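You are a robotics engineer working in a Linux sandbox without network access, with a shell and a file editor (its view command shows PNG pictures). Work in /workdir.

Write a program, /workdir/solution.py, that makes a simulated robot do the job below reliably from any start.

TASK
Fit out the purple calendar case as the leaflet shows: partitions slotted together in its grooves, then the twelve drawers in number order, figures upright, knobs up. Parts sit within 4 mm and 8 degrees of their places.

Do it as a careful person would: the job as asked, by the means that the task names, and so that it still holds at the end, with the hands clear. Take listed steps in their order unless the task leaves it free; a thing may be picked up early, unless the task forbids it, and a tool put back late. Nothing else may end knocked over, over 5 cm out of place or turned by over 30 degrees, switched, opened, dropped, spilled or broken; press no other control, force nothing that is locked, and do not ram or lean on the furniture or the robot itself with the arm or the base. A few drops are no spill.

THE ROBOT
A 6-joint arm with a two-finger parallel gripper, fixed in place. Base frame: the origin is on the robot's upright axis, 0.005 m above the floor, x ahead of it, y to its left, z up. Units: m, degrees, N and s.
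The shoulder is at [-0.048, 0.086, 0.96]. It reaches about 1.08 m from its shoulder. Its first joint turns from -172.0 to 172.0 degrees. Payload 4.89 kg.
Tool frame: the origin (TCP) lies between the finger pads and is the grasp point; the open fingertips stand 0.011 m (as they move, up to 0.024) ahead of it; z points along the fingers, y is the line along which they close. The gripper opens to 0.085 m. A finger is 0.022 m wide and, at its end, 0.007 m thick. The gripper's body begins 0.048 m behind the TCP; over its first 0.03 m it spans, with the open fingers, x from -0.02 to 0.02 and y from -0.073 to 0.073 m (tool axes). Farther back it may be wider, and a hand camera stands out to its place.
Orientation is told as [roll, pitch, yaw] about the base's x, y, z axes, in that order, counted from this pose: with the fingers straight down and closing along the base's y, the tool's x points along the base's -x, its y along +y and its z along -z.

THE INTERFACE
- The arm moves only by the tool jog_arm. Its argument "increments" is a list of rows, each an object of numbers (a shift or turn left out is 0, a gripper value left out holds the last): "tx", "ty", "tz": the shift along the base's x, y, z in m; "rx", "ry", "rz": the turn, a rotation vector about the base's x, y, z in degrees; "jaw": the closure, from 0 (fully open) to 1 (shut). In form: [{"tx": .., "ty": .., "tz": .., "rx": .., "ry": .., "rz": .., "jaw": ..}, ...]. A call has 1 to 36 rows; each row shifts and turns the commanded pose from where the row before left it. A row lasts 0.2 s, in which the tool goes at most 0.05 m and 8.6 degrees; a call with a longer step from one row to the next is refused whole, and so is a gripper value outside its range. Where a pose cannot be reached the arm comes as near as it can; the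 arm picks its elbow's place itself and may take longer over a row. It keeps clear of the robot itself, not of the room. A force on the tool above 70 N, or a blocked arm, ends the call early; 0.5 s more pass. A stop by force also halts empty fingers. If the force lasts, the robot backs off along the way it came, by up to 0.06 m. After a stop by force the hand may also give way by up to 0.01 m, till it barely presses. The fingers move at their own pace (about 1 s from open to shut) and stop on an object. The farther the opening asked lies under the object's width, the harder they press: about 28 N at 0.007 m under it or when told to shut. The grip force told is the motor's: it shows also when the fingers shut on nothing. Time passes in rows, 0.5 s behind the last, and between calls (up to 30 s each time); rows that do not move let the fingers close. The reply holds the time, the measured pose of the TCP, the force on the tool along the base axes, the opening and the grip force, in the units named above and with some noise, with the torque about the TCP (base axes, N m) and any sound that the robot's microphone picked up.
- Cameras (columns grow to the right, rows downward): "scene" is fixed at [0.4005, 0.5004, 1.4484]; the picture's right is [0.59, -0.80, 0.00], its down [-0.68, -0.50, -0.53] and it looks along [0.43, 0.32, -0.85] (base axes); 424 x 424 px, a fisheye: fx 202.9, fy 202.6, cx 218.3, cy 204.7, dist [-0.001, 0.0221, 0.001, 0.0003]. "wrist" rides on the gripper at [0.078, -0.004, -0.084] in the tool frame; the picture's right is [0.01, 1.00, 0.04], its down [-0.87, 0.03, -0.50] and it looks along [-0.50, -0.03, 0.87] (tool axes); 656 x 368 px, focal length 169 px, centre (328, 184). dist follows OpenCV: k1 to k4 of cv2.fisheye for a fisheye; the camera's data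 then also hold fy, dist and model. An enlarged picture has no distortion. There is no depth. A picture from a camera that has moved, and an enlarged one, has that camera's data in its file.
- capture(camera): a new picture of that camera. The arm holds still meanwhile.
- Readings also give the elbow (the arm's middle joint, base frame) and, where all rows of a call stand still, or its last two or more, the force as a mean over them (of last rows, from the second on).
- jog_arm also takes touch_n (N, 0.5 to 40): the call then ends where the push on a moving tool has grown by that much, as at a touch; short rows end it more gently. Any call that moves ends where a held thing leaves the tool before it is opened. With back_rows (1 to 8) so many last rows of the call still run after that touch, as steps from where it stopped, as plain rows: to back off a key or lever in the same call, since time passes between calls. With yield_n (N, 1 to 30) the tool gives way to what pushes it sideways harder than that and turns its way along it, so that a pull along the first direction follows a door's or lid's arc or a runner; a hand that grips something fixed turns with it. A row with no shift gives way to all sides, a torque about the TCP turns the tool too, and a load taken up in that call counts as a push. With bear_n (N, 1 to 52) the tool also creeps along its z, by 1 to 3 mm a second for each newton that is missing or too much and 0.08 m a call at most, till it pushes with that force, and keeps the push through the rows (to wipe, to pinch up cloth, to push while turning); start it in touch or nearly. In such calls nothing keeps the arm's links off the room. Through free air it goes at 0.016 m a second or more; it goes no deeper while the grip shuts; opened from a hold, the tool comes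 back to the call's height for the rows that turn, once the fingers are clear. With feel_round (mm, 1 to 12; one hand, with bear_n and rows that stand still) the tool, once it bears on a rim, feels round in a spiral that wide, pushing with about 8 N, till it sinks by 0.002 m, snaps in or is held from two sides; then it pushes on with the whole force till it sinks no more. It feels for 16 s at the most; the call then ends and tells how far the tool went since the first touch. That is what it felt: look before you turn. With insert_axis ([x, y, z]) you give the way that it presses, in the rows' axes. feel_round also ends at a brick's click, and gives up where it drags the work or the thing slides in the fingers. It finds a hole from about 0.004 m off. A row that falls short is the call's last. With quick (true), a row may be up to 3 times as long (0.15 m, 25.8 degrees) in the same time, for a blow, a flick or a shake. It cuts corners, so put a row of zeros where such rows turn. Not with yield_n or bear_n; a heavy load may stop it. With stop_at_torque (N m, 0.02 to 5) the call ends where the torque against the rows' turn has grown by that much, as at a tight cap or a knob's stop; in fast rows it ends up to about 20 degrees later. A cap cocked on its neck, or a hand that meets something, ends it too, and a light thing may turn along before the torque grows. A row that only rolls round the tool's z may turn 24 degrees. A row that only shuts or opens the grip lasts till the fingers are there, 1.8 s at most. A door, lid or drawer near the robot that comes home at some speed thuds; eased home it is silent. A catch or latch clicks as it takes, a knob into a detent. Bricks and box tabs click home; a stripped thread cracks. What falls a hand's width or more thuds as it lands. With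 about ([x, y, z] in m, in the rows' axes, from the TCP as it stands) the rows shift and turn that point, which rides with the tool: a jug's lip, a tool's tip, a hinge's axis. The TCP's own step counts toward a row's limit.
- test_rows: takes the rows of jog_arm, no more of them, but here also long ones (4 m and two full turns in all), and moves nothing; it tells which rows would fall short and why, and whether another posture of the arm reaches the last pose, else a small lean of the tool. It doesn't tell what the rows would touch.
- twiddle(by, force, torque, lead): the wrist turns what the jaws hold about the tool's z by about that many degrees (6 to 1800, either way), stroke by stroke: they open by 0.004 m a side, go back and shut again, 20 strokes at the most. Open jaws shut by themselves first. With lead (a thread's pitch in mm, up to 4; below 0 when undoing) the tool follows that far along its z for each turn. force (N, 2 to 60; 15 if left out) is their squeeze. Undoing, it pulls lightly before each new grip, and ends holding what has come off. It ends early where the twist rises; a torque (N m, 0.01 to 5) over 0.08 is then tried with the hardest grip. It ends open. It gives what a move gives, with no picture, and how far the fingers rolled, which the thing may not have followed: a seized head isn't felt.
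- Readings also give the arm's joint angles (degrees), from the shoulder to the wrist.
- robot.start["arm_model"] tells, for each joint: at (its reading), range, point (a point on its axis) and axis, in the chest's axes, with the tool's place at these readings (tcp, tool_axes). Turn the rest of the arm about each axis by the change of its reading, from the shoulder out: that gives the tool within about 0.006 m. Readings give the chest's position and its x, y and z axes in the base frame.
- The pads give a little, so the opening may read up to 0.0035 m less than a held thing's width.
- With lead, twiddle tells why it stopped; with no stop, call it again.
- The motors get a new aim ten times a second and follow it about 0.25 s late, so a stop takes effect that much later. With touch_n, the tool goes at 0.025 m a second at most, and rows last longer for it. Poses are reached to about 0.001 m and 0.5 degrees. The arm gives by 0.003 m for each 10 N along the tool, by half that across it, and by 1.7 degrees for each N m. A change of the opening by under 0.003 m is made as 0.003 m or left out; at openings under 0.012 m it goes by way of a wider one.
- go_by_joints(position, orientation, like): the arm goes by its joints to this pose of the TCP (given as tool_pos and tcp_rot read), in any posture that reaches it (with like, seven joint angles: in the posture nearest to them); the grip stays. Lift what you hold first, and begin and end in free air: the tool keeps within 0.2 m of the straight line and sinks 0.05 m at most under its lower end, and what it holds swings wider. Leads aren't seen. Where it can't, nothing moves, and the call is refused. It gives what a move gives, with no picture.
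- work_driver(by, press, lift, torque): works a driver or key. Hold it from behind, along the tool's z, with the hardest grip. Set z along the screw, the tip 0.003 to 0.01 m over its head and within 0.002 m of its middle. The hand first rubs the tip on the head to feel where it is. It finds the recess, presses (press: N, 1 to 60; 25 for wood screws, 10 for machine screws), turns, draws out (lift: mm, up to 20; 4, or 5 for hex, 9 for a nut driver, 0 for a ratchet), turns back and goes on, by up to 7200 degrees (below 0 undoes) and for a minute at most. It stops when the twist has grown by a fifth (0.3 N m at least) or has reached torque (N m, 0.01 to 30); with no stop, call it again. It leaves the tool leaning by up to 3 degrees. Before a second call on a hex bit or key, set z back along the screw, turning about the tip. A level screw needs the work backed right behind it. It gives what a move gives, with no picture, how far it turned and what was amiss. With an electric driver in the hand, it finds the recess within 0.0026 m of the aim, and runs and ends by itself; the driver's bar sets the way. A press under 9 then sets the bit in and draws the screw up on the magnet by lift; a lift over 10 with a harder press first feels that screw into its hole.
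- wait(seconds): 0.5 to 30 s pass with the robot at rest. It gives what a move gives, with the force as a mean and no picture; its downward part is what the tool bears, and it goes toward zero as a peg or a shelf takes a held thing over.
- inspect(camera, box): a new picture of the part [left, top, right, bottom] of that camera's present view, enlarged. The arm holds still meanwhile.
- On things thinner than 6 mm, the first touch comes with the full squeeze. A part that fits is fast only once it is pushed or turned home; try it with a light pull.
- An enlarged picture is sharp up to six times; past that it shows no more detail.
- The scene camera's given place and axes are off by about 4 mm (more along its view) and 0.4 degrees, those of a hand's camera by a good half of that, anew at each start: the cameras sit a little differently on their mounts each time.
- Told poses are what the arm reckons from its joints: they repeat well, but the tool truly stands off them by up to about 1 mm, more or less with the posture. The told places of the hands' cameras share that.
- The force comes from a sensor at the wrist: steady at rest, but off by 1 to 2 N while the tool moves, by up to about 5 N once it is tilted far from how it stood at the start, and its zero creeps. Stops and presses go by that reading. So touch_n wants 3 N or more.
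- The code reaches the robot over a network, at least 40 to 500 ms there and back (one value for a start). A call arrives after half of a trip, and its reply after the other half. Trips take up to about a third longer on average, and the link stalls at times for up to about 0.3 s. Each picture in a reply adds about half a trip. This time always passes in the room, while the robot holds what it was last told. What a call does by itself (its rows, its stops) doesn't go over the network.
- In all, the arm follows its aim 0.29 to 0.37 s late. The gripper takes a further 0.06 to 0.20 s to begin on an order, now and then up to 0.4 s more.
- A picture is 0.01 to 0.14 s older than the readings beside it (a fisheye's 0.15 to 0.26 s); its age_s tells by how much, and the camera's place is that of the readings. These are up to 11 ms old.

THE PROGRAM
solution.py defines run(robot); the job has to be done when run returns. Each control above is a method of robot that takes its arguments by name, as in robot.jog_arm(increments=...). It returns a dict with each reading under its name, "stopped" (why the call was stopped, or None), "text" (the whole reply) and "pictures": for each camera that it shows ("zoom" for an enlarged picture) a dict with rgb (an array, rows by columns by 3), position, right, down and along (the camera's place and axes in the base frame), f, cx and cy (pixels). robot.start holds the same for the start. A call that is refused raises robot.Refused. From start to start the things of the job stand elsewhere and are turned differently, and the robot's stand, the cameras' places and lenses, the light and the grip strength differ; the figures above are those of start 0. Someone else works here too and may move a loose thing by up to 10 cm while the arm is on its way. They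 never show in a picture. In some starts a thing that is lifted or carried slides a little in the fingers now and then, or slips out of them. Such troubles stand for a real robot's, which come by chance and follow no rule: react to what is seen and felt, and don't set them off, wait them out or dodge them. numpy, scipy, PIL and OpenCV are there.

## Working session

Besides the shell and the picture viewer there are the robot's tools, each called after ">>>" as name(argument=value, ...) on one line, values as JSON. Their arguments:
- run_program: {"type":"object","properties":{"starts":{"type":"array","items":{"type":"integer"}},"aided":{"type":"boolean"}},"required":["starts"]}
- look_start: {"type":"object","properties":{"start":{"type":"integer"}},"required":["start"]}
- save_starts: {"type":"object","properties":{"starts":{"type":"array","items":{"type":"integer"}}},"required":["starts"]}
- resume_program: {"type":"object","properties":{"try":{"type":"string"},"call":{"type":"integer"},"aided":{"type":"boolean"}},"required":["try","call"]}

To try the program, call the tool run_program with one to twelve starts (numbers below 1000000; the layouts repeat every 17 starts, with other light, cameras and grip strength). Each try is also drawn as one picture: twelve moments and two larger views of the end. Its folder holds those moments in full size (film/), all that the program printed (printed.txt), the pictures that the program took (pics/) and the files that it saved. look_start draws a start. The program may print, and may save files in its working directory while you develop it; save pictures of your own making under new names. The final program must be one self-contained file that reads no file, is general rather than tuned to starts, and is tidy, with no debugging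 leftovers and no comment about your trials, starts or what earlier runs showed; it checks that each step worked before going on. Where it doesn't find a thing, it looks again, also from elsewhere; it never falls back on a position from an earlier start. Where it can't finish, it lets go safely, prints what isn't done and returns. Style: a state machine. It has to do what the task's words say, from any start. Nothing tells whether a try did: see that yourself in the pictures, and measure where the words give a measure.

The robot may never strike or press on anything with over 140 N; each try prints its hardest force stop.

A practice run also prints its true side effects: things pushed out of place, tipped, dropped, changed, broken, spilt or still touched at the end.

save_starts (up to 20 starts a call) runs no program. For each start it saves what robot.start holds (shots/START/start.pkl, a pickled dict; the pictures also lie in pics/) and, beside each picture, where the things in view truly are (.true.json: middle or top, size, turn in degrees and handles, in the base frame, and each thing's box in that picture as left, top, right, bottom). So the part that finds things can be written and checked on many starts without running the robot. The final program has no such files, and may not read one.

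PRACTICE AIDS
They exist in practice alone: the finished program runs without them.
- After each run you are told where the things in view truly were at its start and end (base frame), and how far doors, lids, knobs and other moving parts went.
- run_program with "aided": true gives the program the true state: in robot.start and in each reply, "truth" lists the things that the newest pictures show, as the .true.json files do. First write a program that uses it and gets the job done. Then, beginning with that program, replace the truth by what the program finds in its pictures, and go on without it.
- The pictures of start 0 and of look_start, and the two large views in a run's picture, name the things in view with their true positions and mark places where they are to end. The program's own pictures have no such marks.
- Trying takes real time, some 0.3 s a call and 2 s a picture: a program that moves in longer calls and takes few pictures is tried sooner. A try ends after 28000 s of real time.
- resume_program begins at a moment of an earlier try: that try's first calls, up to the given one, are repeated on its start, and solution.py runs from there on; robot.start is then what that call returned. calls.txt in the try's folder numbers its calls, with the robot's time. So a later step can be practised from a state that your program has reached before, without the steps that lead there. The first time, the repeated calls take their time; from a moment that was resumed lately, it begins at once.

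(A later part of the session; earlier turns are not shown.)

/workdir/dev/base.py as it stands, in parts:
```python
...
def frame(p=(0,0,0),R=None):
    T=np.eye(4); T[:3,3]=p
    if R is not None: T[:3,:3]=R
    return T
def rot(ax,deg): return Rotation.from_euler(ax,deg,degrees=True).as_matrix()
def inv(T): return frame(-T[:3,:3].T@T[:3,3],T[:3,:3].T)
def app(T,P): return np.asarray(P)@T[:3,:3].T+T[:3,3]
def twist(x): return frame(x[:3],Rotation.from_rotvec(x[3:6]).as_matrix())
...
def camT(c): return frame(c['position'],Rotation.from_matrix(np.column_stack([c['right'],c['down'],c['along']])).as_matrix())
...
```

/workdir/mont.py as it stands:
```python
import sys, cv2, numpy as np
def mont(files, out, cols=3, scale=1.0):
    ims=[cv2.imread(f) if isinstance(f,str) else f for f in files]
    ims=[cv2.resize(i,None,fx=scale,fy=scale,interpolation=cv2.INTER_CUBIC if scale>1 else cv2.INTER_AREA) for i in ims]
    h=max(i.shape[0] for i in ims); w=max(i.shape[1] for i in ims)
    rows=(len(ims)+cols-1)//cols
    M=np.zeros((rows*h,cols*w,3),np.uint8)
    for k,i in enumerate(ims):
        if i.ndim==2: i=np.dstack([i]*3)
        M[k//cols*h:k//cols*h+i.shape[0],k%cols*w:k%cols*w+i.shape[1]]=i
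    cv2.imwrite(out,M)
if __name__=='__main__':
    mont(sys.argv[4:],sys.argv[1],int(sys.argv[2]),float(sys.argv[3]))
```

View /workdir/pics/m.png

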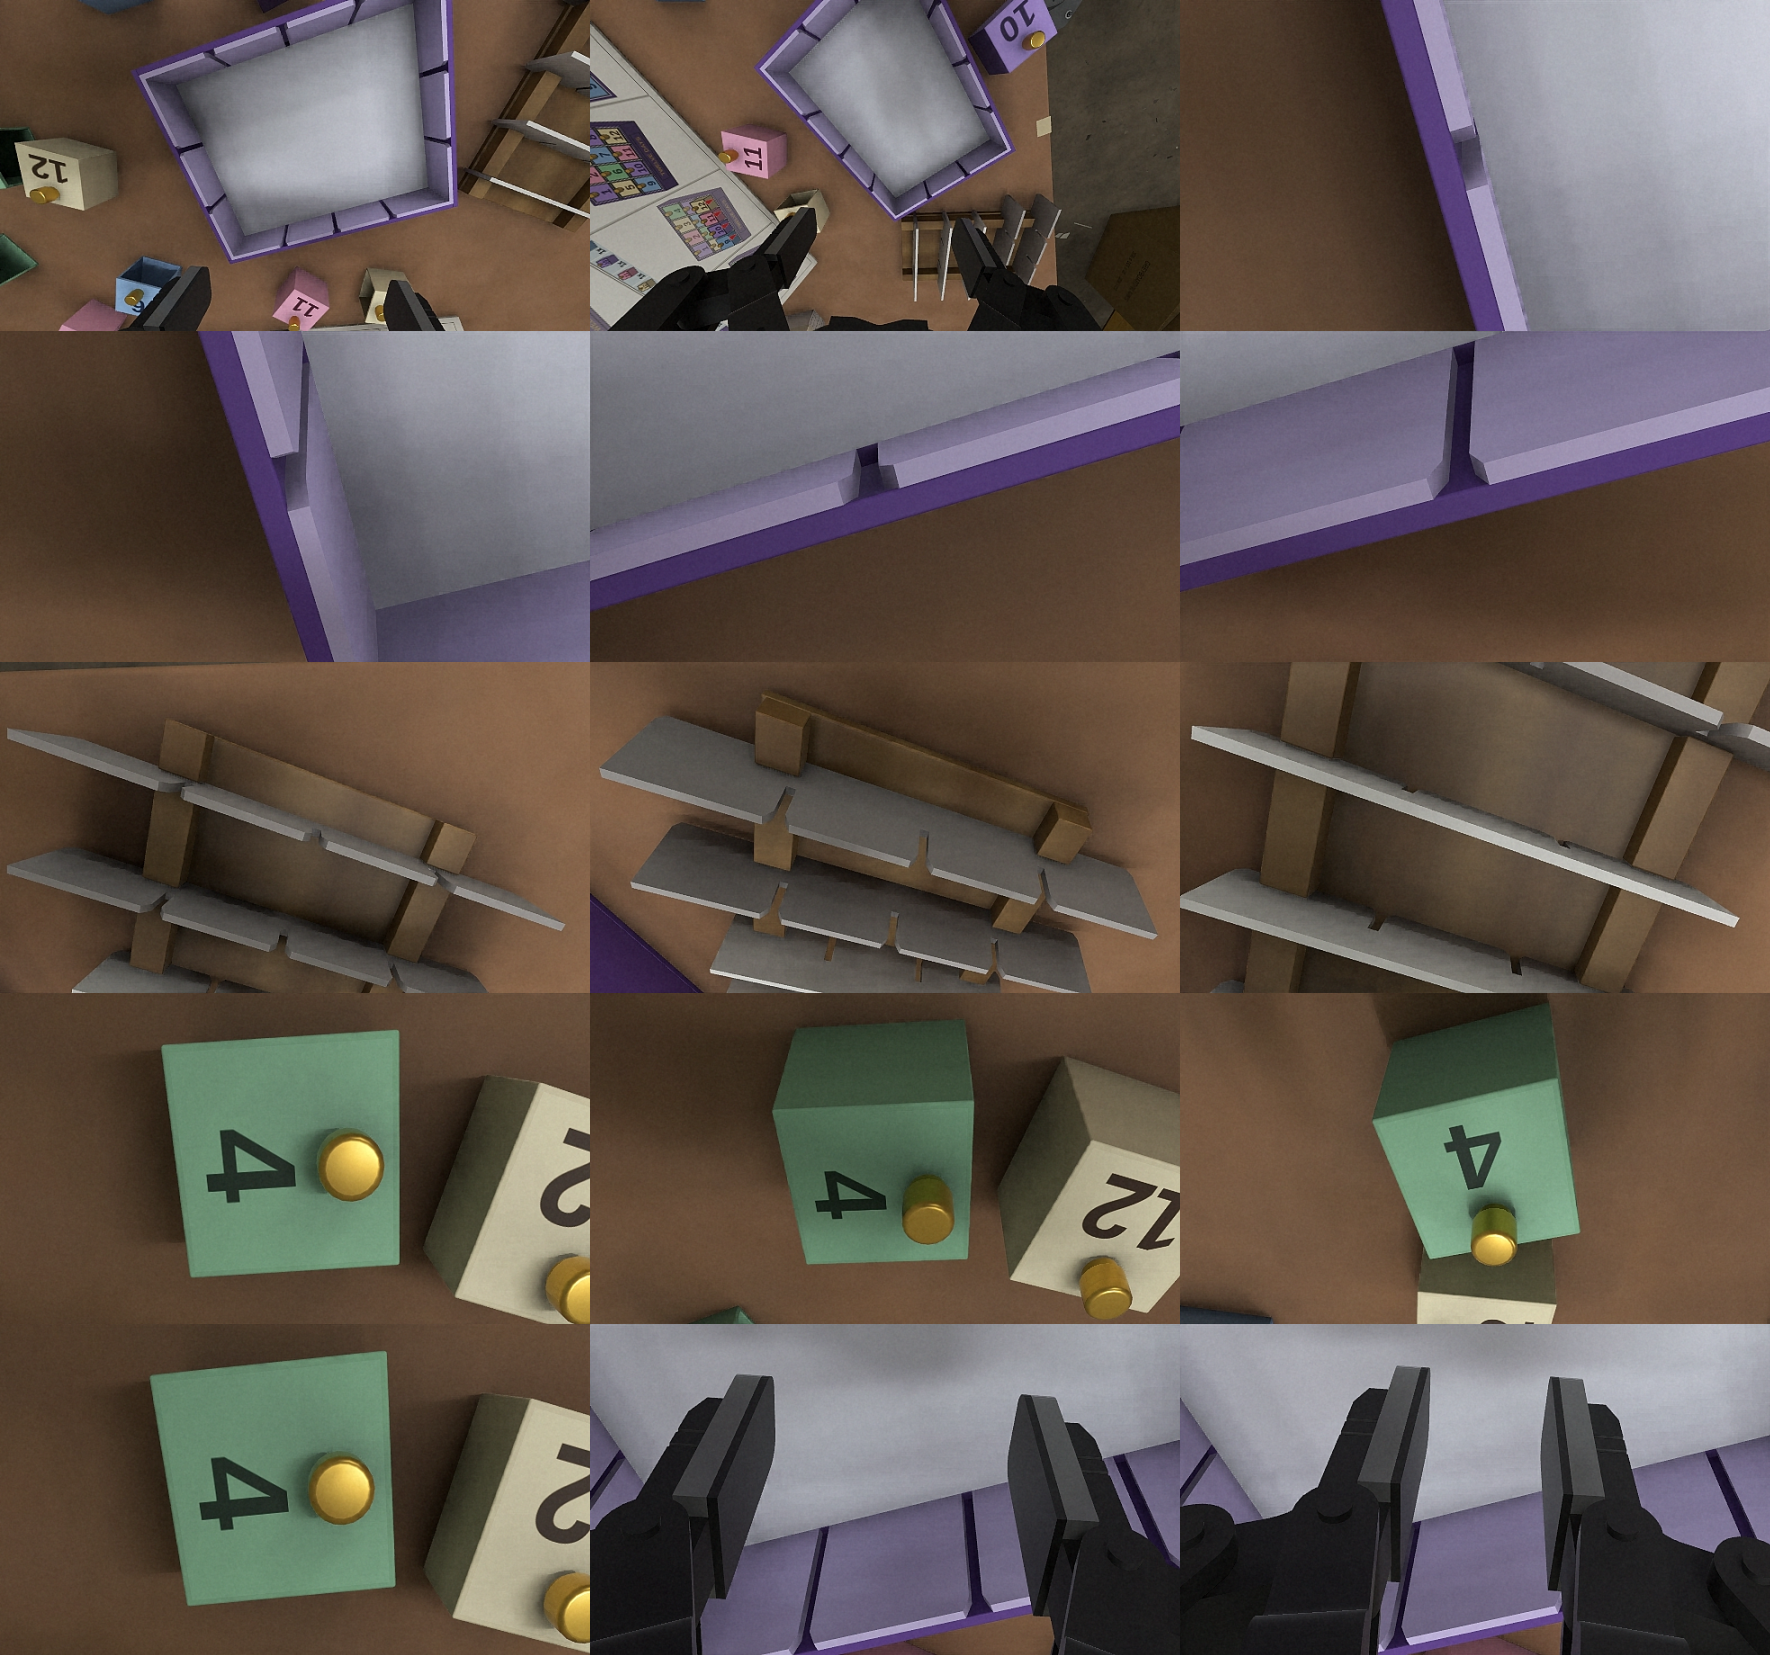

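```bash
cd /workdir && cat > dev/meas.py <<'EOF'
import sys; sys.path.insert(0,'/workdir/dev'); sys.path.insert(0,'/workdir')
from base import *
from mont import mont
class V:
    def __init__(s,l):
        c=l['pic']; s.T=camT(c); s.f=c['f']; s.c=np.array([c['cx'],c['cy']])-0.5; s.rgb=c['rgb']; s.tool=l['tool']; s.tag=l['tag']; s.gap=l['gap']
        s.img=cv2.GaussianBlur(c['rgb'].astype(np.float32),(0,0),0.7)
    def px(s,Q): return Q[:,:2]/Q[:,2:]*s.f+s.c
def seg(a,b,n,side=(0,0,0)):
    a=np.array(a,float);b=np.array(b,float);t=(np.arange(n)+.5)/n
    return np.hstack([a+(b-a)*t[:,None],np.tile((b-a)/np.linalg.norm(b-a),(n,1)),np.tile(side,(n,1))])
def marks(v,C,M,reach):
    Q=app(C,M[:,:3]); p=v.px(Q); t=v.px(app(C,M[:,:3]+1e-4*M[:,3:6]))-p; t/=np.linalg.norm(t,axis=1)[:,None]
    n=t[:,::-1]*[1,-1]; sg=np.sign(np.round(((v.px(app(C,M[:,:3]+1e-4*M[:,6:9]))-p)*n).sum(1),6))
    r=max(2,int(reach*v.f/np.median(Q[:,2]))); o=np.arange(-r-1,r+1.1,.5); a=np.arange(-2,3)
    G=(p[:,None,None]+n[:,None,None]*o[None,:,None,None]+t[:,None,None]*a[None,None,:,None]).astype(np.float32)
    S=cv2.remap(v.img,G[...,0].reshape(len(p),-1),G[...,1].reshape(len(p),-1),cv2.INTER_LINEAR).reshape(len(p),len(o),len(a),3).mean(2)
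    d=S[:,2:]-S[:,:-2]; g=np.linalg.norm(d,axis=2); g=np.where(sg[:,None]!=0,np.maximum(d.sum(2)*sg[:,None],0)/1.7,g); oo=o[1:-1]
    k=np.argmax((g*(1-.5*(oo/(r+1))**2))[:,1:-1],1)+1; i=np.arange(len(p))
    g0,g1,g2=g[i,k-1],g[i,k],g[i,k+1]; off=oo[k]+.5*np.clip(.5*(g0-g2)/np.minimum(g0-2*g1+g2,-1e-6),-1,1)
    ok=(g1>4)&(p[:,0]>r+3)&(p[:,0]<652-r)&(p[:,1]>r+3)&(p[:,1]<364-r)&(Q[:,2]>0.02)
    return ok,n,((p+n*off[:,None])*n).sum(1),p+n*off[:,None]
def fit(views,fun,x,sig,reaches,vis=None):
    x=np.array(x,float); x0=x.copy(); sig=np.array(sig)
    for reach in reaches:
        obs=[]
        for j,v in enumerate(views):
            C,M=fun(x,v,j); ok,n,c,q=marks(v,C,M,reach)
            if vis: ok&=vis(x,v,C,M)
            obs.append((ok,n[ok],c[ok],q[ok]))
        def res(x):
            out=[]
            for j,(v,(ok,n,c,q)) in enumerate(zip(views,obs)):
                C,M=fun(x,v,j); out.append((v.px(app(C,M[ok,:3]))*n).sum(1)-c)
            return out
        for it in range(4):
            r=np.concatenate(res(x)); J=np.column_stack([(np.concatenate(res(x+e*1e-6))-r)/1e-6 for e in np.eye(len(x))])
            s=max(.15,1.5*np.median(abs(r))); w=1/(1+(r/(1.5*s))**2)**2/s**2/10
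            x=x-np.linalg.solve(J.T@(J*w[:,None])+np.diag(sig**-2.),J.T@(w*r)+(x-x0)/sig**2)
    return x,res(x),obs
def draw(v,C,M,obs=None,k=2):
    im=cv2.resize(v.rgb[...,::-1],None,fx=k,fy=k,interpolation=cv2.INTER_CUBIC)
    for p in v.px(app(C,M[:,:3])): cv2.circle(im,tuple(np.round((p+.5)*k-.5).astype(int).tolist()),1,(0,255,0),-1)
    if obs is not None:
        for p in obs[3]: cv2.circle(im,tuple(np.round((p+.5)*k-.5).astype(int).tolist()),1,(0,0,255),-1)
    return im
def case_model(L,W,wall,liner,depth):
    M=[]; pitch=L-W
    for ax,half,other,n in [(0,L/2,W/2,3),(1,W/2,L/2,4)]:
        for s in (-1,1):
            e=np.eye(3)[ax]*s; u=np.eye(3)[1-ax]
            for k in range(n):
                c=(k-(n-1)/2)*pitch
                M.append(seg(e*(half-wall)+u*(c-.36*pitch),e*(half-wall)+u*(c+.36*pitch),8,-e))
                M.append(seg(e*half+u*(c-.45*pitch),e*half+u*(c+.45*pitch),4))
                M.append(seg(e*(half-wall-liner)+u*(c-.36*pitch),e*(half-wall-liner)+u*(c+.36*pitch),4,e))
    return np.vstack(M)
def calib(run,perview=False,verbose=True):
    Lg=pickle.load(open(run+'/log.pkl','rb')); vs=[V(l) for l in Lg]; tr=Lg[0]['truth']; cs=tr[0]
    cv=[v for v in vs if v.tag=='case']
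    def fun(x,v,j):
        T=frame(x[:3],rot('z',np.degrees(x[3])))
        return inv(frame(x[14+3*j:17+3*j])@v.T@twist(x[8:14]))@T,case_model(x[4],x[5],x[6],x[7],0)
    x=[*cs['centre'][:2],cs['foot_top_z'][1],np.radians(cs['yaw']),*cs['size'][:2],.004,.0035]+[0]*6+[0]*3*len(cv)
    x,r,obs=fit(cv,fun,x,[.1]*8+[.003]*3+[.005]*3+[.0003]*3*len(cv),[.006,.003,.0015,.001])
    if verbose:
        print(run,cs); print('pose',x[:3]*1000,np.degrees(x[3]),'dims',x[4:8]*1000,'rel',x[4:8]/(x[4]-x[5])*50,'mount',x[8:11]*1000,np.degrees(x[11:14]))
        print('res',[round(float(np.median(abs(a))),2) for a in r]); print(np.round(x[14:].reshape(-1,3).T*1000,2))
    return vs,tr,x
if __name__=='__main__':
    for s in [2,6,15]:
        vs,tr,x=calib(f'runs/007_start{s}'); pickle.dump(x,open(f'dev/cal{s}.pkl','wb'))
EOF
time python3 dev/meas.py
```

```text
runs/007_start2 {'name': 'purple calendar case', 'centre': [0.676, 0.22, 0.772], 'size': [0.22, 0.168, 0.049], 'yaw': -174.0, 'tilt': 0, 'foot_top_z': [0.747, 0.797]}
pose [675.8858 220.4591 797.0695] -173.8624968605712 dims [219.5234 167.441    3.8855   3.4909] rel [210.7465 160.7465   3.7302   3.3513] mount [ 0.6251 -1.3613 -1.3637] [-0.161  -0.0004 -0.2237]
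res [0.07, 0.06, 0.08, 0.06, 0.06, 0.04, 0.06, 0.06, 0.07, 0.06]
[[-0.01  0.07  0.07 -0.11  0.14 -0.26  0.31 -0.26  0.02  0.04]
 [-0.1   0.1   0.09 -0.07  0.04  0.01 -0.16 -0.07 -0.03  0.2 ]
 [-0.   -0.06  0.06  0.09  0.03  0.2  -0.11  0.05 -0.24 -0.01]]
runs/007_start6 {'name': 'purple calendar case', 'centre': [0.604, 0.265, 0.77], 'size': [0.232, 0.177, 0.052], 'yaw': -69.0, 'tilt': 0, 'foot_top_z': [0.744, 0.796]}
pose [603.9739 265.0902 795.2246] -68.85352162893311 dims [231.0058 176.1079   4.0203   3.3631] rel [210.3957 160.3957   3.6616   3.0631] mount [-1.0204 -1.3211  1.631 ] [0.0286 0.1348 0.1555]
res [0.05, 0.04, 0.06, 0.05, 0.04, 0.04, 0.04, 0.06, 0.05, 0.05]
[[-0.08  0.24  0.13  0.    0.09 -0.25  0.11 -0.03 -0.18 -0.01]
 [ 0.06  0.12 -0.2   0.05 -0.   -0.11  0.02  0.09  0.01 -0.04]
 [ 0.09  0.29 -0.21  0.18 -0.18 -0.05  0.07 -0.06  0.03 -0.16]]
runs/007_start15 {'name': 'purple calendar case', 'centre': [0.682, 0.182, 0.768], 'size': [0.203, 0.155, 0.045], 'yaw': -87.0, 'tilt': 0, 'foot_top_z': [0.745, 0.79]}
pose [682.6892 182.5371 790.4625] -87.19900156257322 dims [195.2919 147.2352   0.0002   2.9875] rel [203.189  153.189    0.0002   3.1083] mount [-2.6268 -0.1795 -1.3541] [ 0.1264 -0.1581  0.0666]
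res [0.05, 0.14, 0.05, 0.03, 0.04, 0.04, 0.08, 0.03, 0.04, 0.04]
[[-0.05  0.08  0.03 -0.06  0.23 -0.02 -0.02 -0.06 -0.17  0.04]
 [-0.13 -0.1   0.2   0.19 -0.18 -0.01 -0.01 -0.05 -0.02  0.11]
 [ 0.13 -0.    0.1   0.12 -0.05  0.1  -0.13 -0.24 -0.1   0.08]]
real	0m19.568s
user	0m24.196s
sys	0m0.277s
```

```bash
cd /workdir && cat > dev/meas2.py <<'EOF'
from meas import *
def box_edges(h,c=(0,0,0),n=10,skip=None):
    M=[];N=[]
    for ax in range(3):
        a,b=(ax+1)%3,(ax+2)%3; E=np.eye(3)
        for sa in(-1,1):
            for sb in(-1,1):
                m=np.array(c)+E[a]*sa*h[a]+E[b]*sb*h[b]; k=n if np.isscalar(n) else n[ax]
                S=seg(m-E[ax]*h[ax]*.9,m+E[ax]*h[ax]*.9,k); M.append(np.hstack([S,np.tile(np.r_[E[a]*sa,E[b]*sb],(k,1))]))
    return np.vstack(M)
def facing(x,v,C,M):
    d=inv(C)[:3,3]-M[:,:3]; d/=np.linalg.norm(d,axis=1)[:,None]
    a,b=(d*M[:,9:12]).sum(1),(d*M[:,12:15]).sum(1)
    return (np.maximum(a,b)>.08)&((np.minimum(a,b)<0)|(np.minimum(a,b)>.08))
if __name__=='__main__':
  ims=[]
  for s in [2,6,15]:
    Lg=pickle.load(open(f'runs/007_start{s}/log.pkl','rb')); vs=[V(l) for l in Lg]; tr=Lg[0]['truth']; X=pickle.load(open(f'dev/cal{s}.pkl','rb')); u=(X[4]-X[5])/50
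    for tag in sorted({v.tag for v in vs if v.tag[:4] in('part','draw')}):
        k=int(tag.replace('part','').replace('drawer','')); th=tr[k]; w=[v for v in vs if v.tag==tag]; part=tag[0]=='p'
        def fun(x,v,j):
            T=frame(x[:3],rot('xz',np.degrees([x[7],x[3]])))
            return inv(frame(x[8+3*j:11+3*j])@v.T@twist(X[8:14]))@T,box_edges(x[4:7]/2,(0,0,-x[6]/2),(30,1,12) if part else 12)
        sz=list(th['size']); top=th['foot_top_z'][1]
        if not part: sz[2]=44*u; top=th['foot_top_z'][0]+sz[2]
        x=[*th['centre'][:2],top,np.radians(th['yaw']),*sz,0]+[0]*3*len(w)
        sig=np.array([.1]*7+[.1 if part else 1e-5]+[.0003]*3*len(w)); s0=sig.copy(); s0[4:7]=1e-6; s0[8:]=1e-5
        x,r,obs=fit(w,fun,x,s0 if part else sig,[.0015,.001] if part else [.003,.002],facing)
        x,r,obs=fit(w,fun,x,sig,[.001,.0007],facing)
        print(s,tag,th['centre'],th['foot_top_z'],th['size'],th['yaw'],'|',x[:3]*1000,np.degrees(x[[3,7]]),x[4:7]*1000,'rel',x[4:7]/u,[round(float(np.median(abs(a))),2) for a in r])
        if s==6:
            # rectified
            j=1; C,M=fun(x,w[j],j); v=w[j]
            if part:
                side=np.sign(inv(C)[1,3]); g=np.mgrid[5:-50:-.125,-105:105:.125]; P=np.stack([g[1]*u,g[1]*0+side*x[5]/2,g[0]*u],-1)
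            else:
                j=0; C,M=fun(x,w[j],j); v=w[j]; g=np.mgrid[27.5:-27.5:-.125,-27.5:27.5:.125]; P=np.stack([g[1]*u,g[0]*u,g[0]*0],-1)
            p=v.px(app(C,P.reshape(-1,3))).reshape(*P.shape[:2],2).astype(np.float32)
            im=cv2.remap(v.rgb[...,::-1],p[...,0],p[...,1],cv2.INTER_CUBIC); im[::40,::2]=(0,255,0); im[::2,::40]=(0,255,0)
            if not part:
                row=[im]
                for j in [1,2,3]:
                    C,M=fun(x,w[j],j); a=np.linspace(0,6.28,40)
                    K=np.vstack([np.c_[6*np.cos(a),12+6*np.sin(a),a*0+z] for z in(0,13)])*u
                    d=draw(w[j],C,K,k=3); c=(w[j].px(app(C,K)).mean(0)*3).astype(int); d=cv2.getRectSubPix(d,(400,440),(float(c[0]),float(c[1]))); row.append(d)
                im=np.hstack(row)
            ims.append(im)
    if s==6:
        row=[]
        for j,mode in [(18,0),(19,1),(13,2),(19,3)]:
            v=vs[j]; C=inv(v.T@twist(X[8:14]))@frame(X[:3],rot('z',np.degrees(X[3]))); g=np.mgrid[11:-11:-.05,-10:10:.05]
            P=[np.stack([g[1],g[0]+77,g[0]*0],-1),np.stack([g[1],g[0]*0+73.5,g[0]-9],-1),np.stack([g[1]+102,g[0]+25,g[0]*0],-1),np.stack([g[1],g[0]*0+73.5,g[0]-40],-1)][mode]*u
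            p=v.px(app(C,P.reshape(-1,3))).reshape(*P.shape[:2],2).astype(np.float32)
            im=cv2.remap(v.rgb[...,::-1],p[...,0],p[...,1],cv2.INTER_CUBIC); im[::20,::2]=(0,255,0); im[::2,::20]=(0,255,0); im[220]=255; im[:,200]=255; row.append(im)
        ims.append(np.hstack(row))
  mont(ims,'pics/m.png',1)
EOF
time python3 dev/meas2.py
```

```text
2 drawer9 [0.587, 0.061, 0.777] [0.747, 0.807] [0.047, 0.047, 0.059] -155.0 | [586.5151  61.7641 792.553 ] [-154.76    0.  ] [46.7198 46.6942 44.4309] rel [44.8519 44.8273 42.6545] [0.08, 0.17, 0.14, 0.12, 0.07, 0.07, 0.11, 0.07]
2 part1 [0.563, 0.46, 0.776] [0.754, 0.798] [0.21, 0.003, 0.044] -68.0 | [563.0311 460.3767 797.9711] [-67.9071  -0.1451] [210.3752   3.3162  44.4472] rel [201.9641   3.1836  42.6701] [0.09, 0.11, 0.12, 0.14, 0.22]
2 part3 [0.649, 0.494, 0.776] [0.754, 0.798] [0.158, 0.003, 0.044] 112.0 | [648.2288 494.6961 798.2183] [112.1023   0.1429] [158.0466   3.2864  44.3182] rel [151.7277   3.155   42.5463] [0.07, 0.09, 0.08, 0.08, 0.1]
6 drawer9 [0.644, -0.038, 0.775] [0.744, 0.806] [0.049, 0.049, 0.063] 9.0 | [644.2858 -37.7543 790.6576] [ 8.8469 -0.    ] [49.0838 49.1032 47.0321] rel [44.7046 44.7223 42.836 ] [0.06, 0.22, 0.2, 0.23, 0.07, 0.2, 0.2, 0.06]
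6 part1 [0.447, 0.551, 0.774] [0.75, 0.797] [0.222, 0.003, 0.047] -104.0 | [447.3034 551.2112 796.4934] [-103.3007    0.0074] [221.6178   3.3078  46.8311] rel [201.8453   3.0127  42.6529] [0.06, 0.08, 0.2, 0.09, 0.05]
6 part3 [0.542, 0.528, 0.774] [0.75, 0.797] [0.167, 0.003, 0.047] 76.0 | [541.8073 528.5629 796.4691] [76.6897 -0.0186] [166.5585   3.3198  46.8683] rel [151.6983   3.0237  42.6868] [0.06, 0.13, 0.11, 0.07, 0.04]
15 drawer9 [0.626, 0.018, 0.772] [0.745, 0.8] [0.043, 0.043, 0.055] -126.0 | [626.0984  17.7486 786.3884] [-125.7093    0.    ] [43.0683 43.0813 40.8313] rel [44.8099 44.8234 42.4824] [0.05, 0.11, 0.26, 0.06, 0.07, 0.04, 0.13, 0.05]
15 part1 [0.599, 0.452, 0.771] [0.751, 0.792] [0.194, 0.003, 0.041] -107.0 | [598.7998 451.91   791.9878] [-107.3258   -0.0707] [193.3629   2.9231  40.8369] rel [201.182    3.0414  42.4882] [0.05, 0.05, 0.12, 0.06, 0.07]
15 part3 [0.678, 0.421, 0.771] [0.751, 0.792] [0.146, 0.003, 0.041] 73.0 | [678.5664 421.062  791.9096] [72.8924  0.0338] [145.6529   2.9331  40.9338] rel [151.5427   3.0517  42.589 ] [0.05, 0.06, 0.1, 0.04, 0.05]
real	0m11.905s
user	0m12.072s
sys	0m0.304s
```

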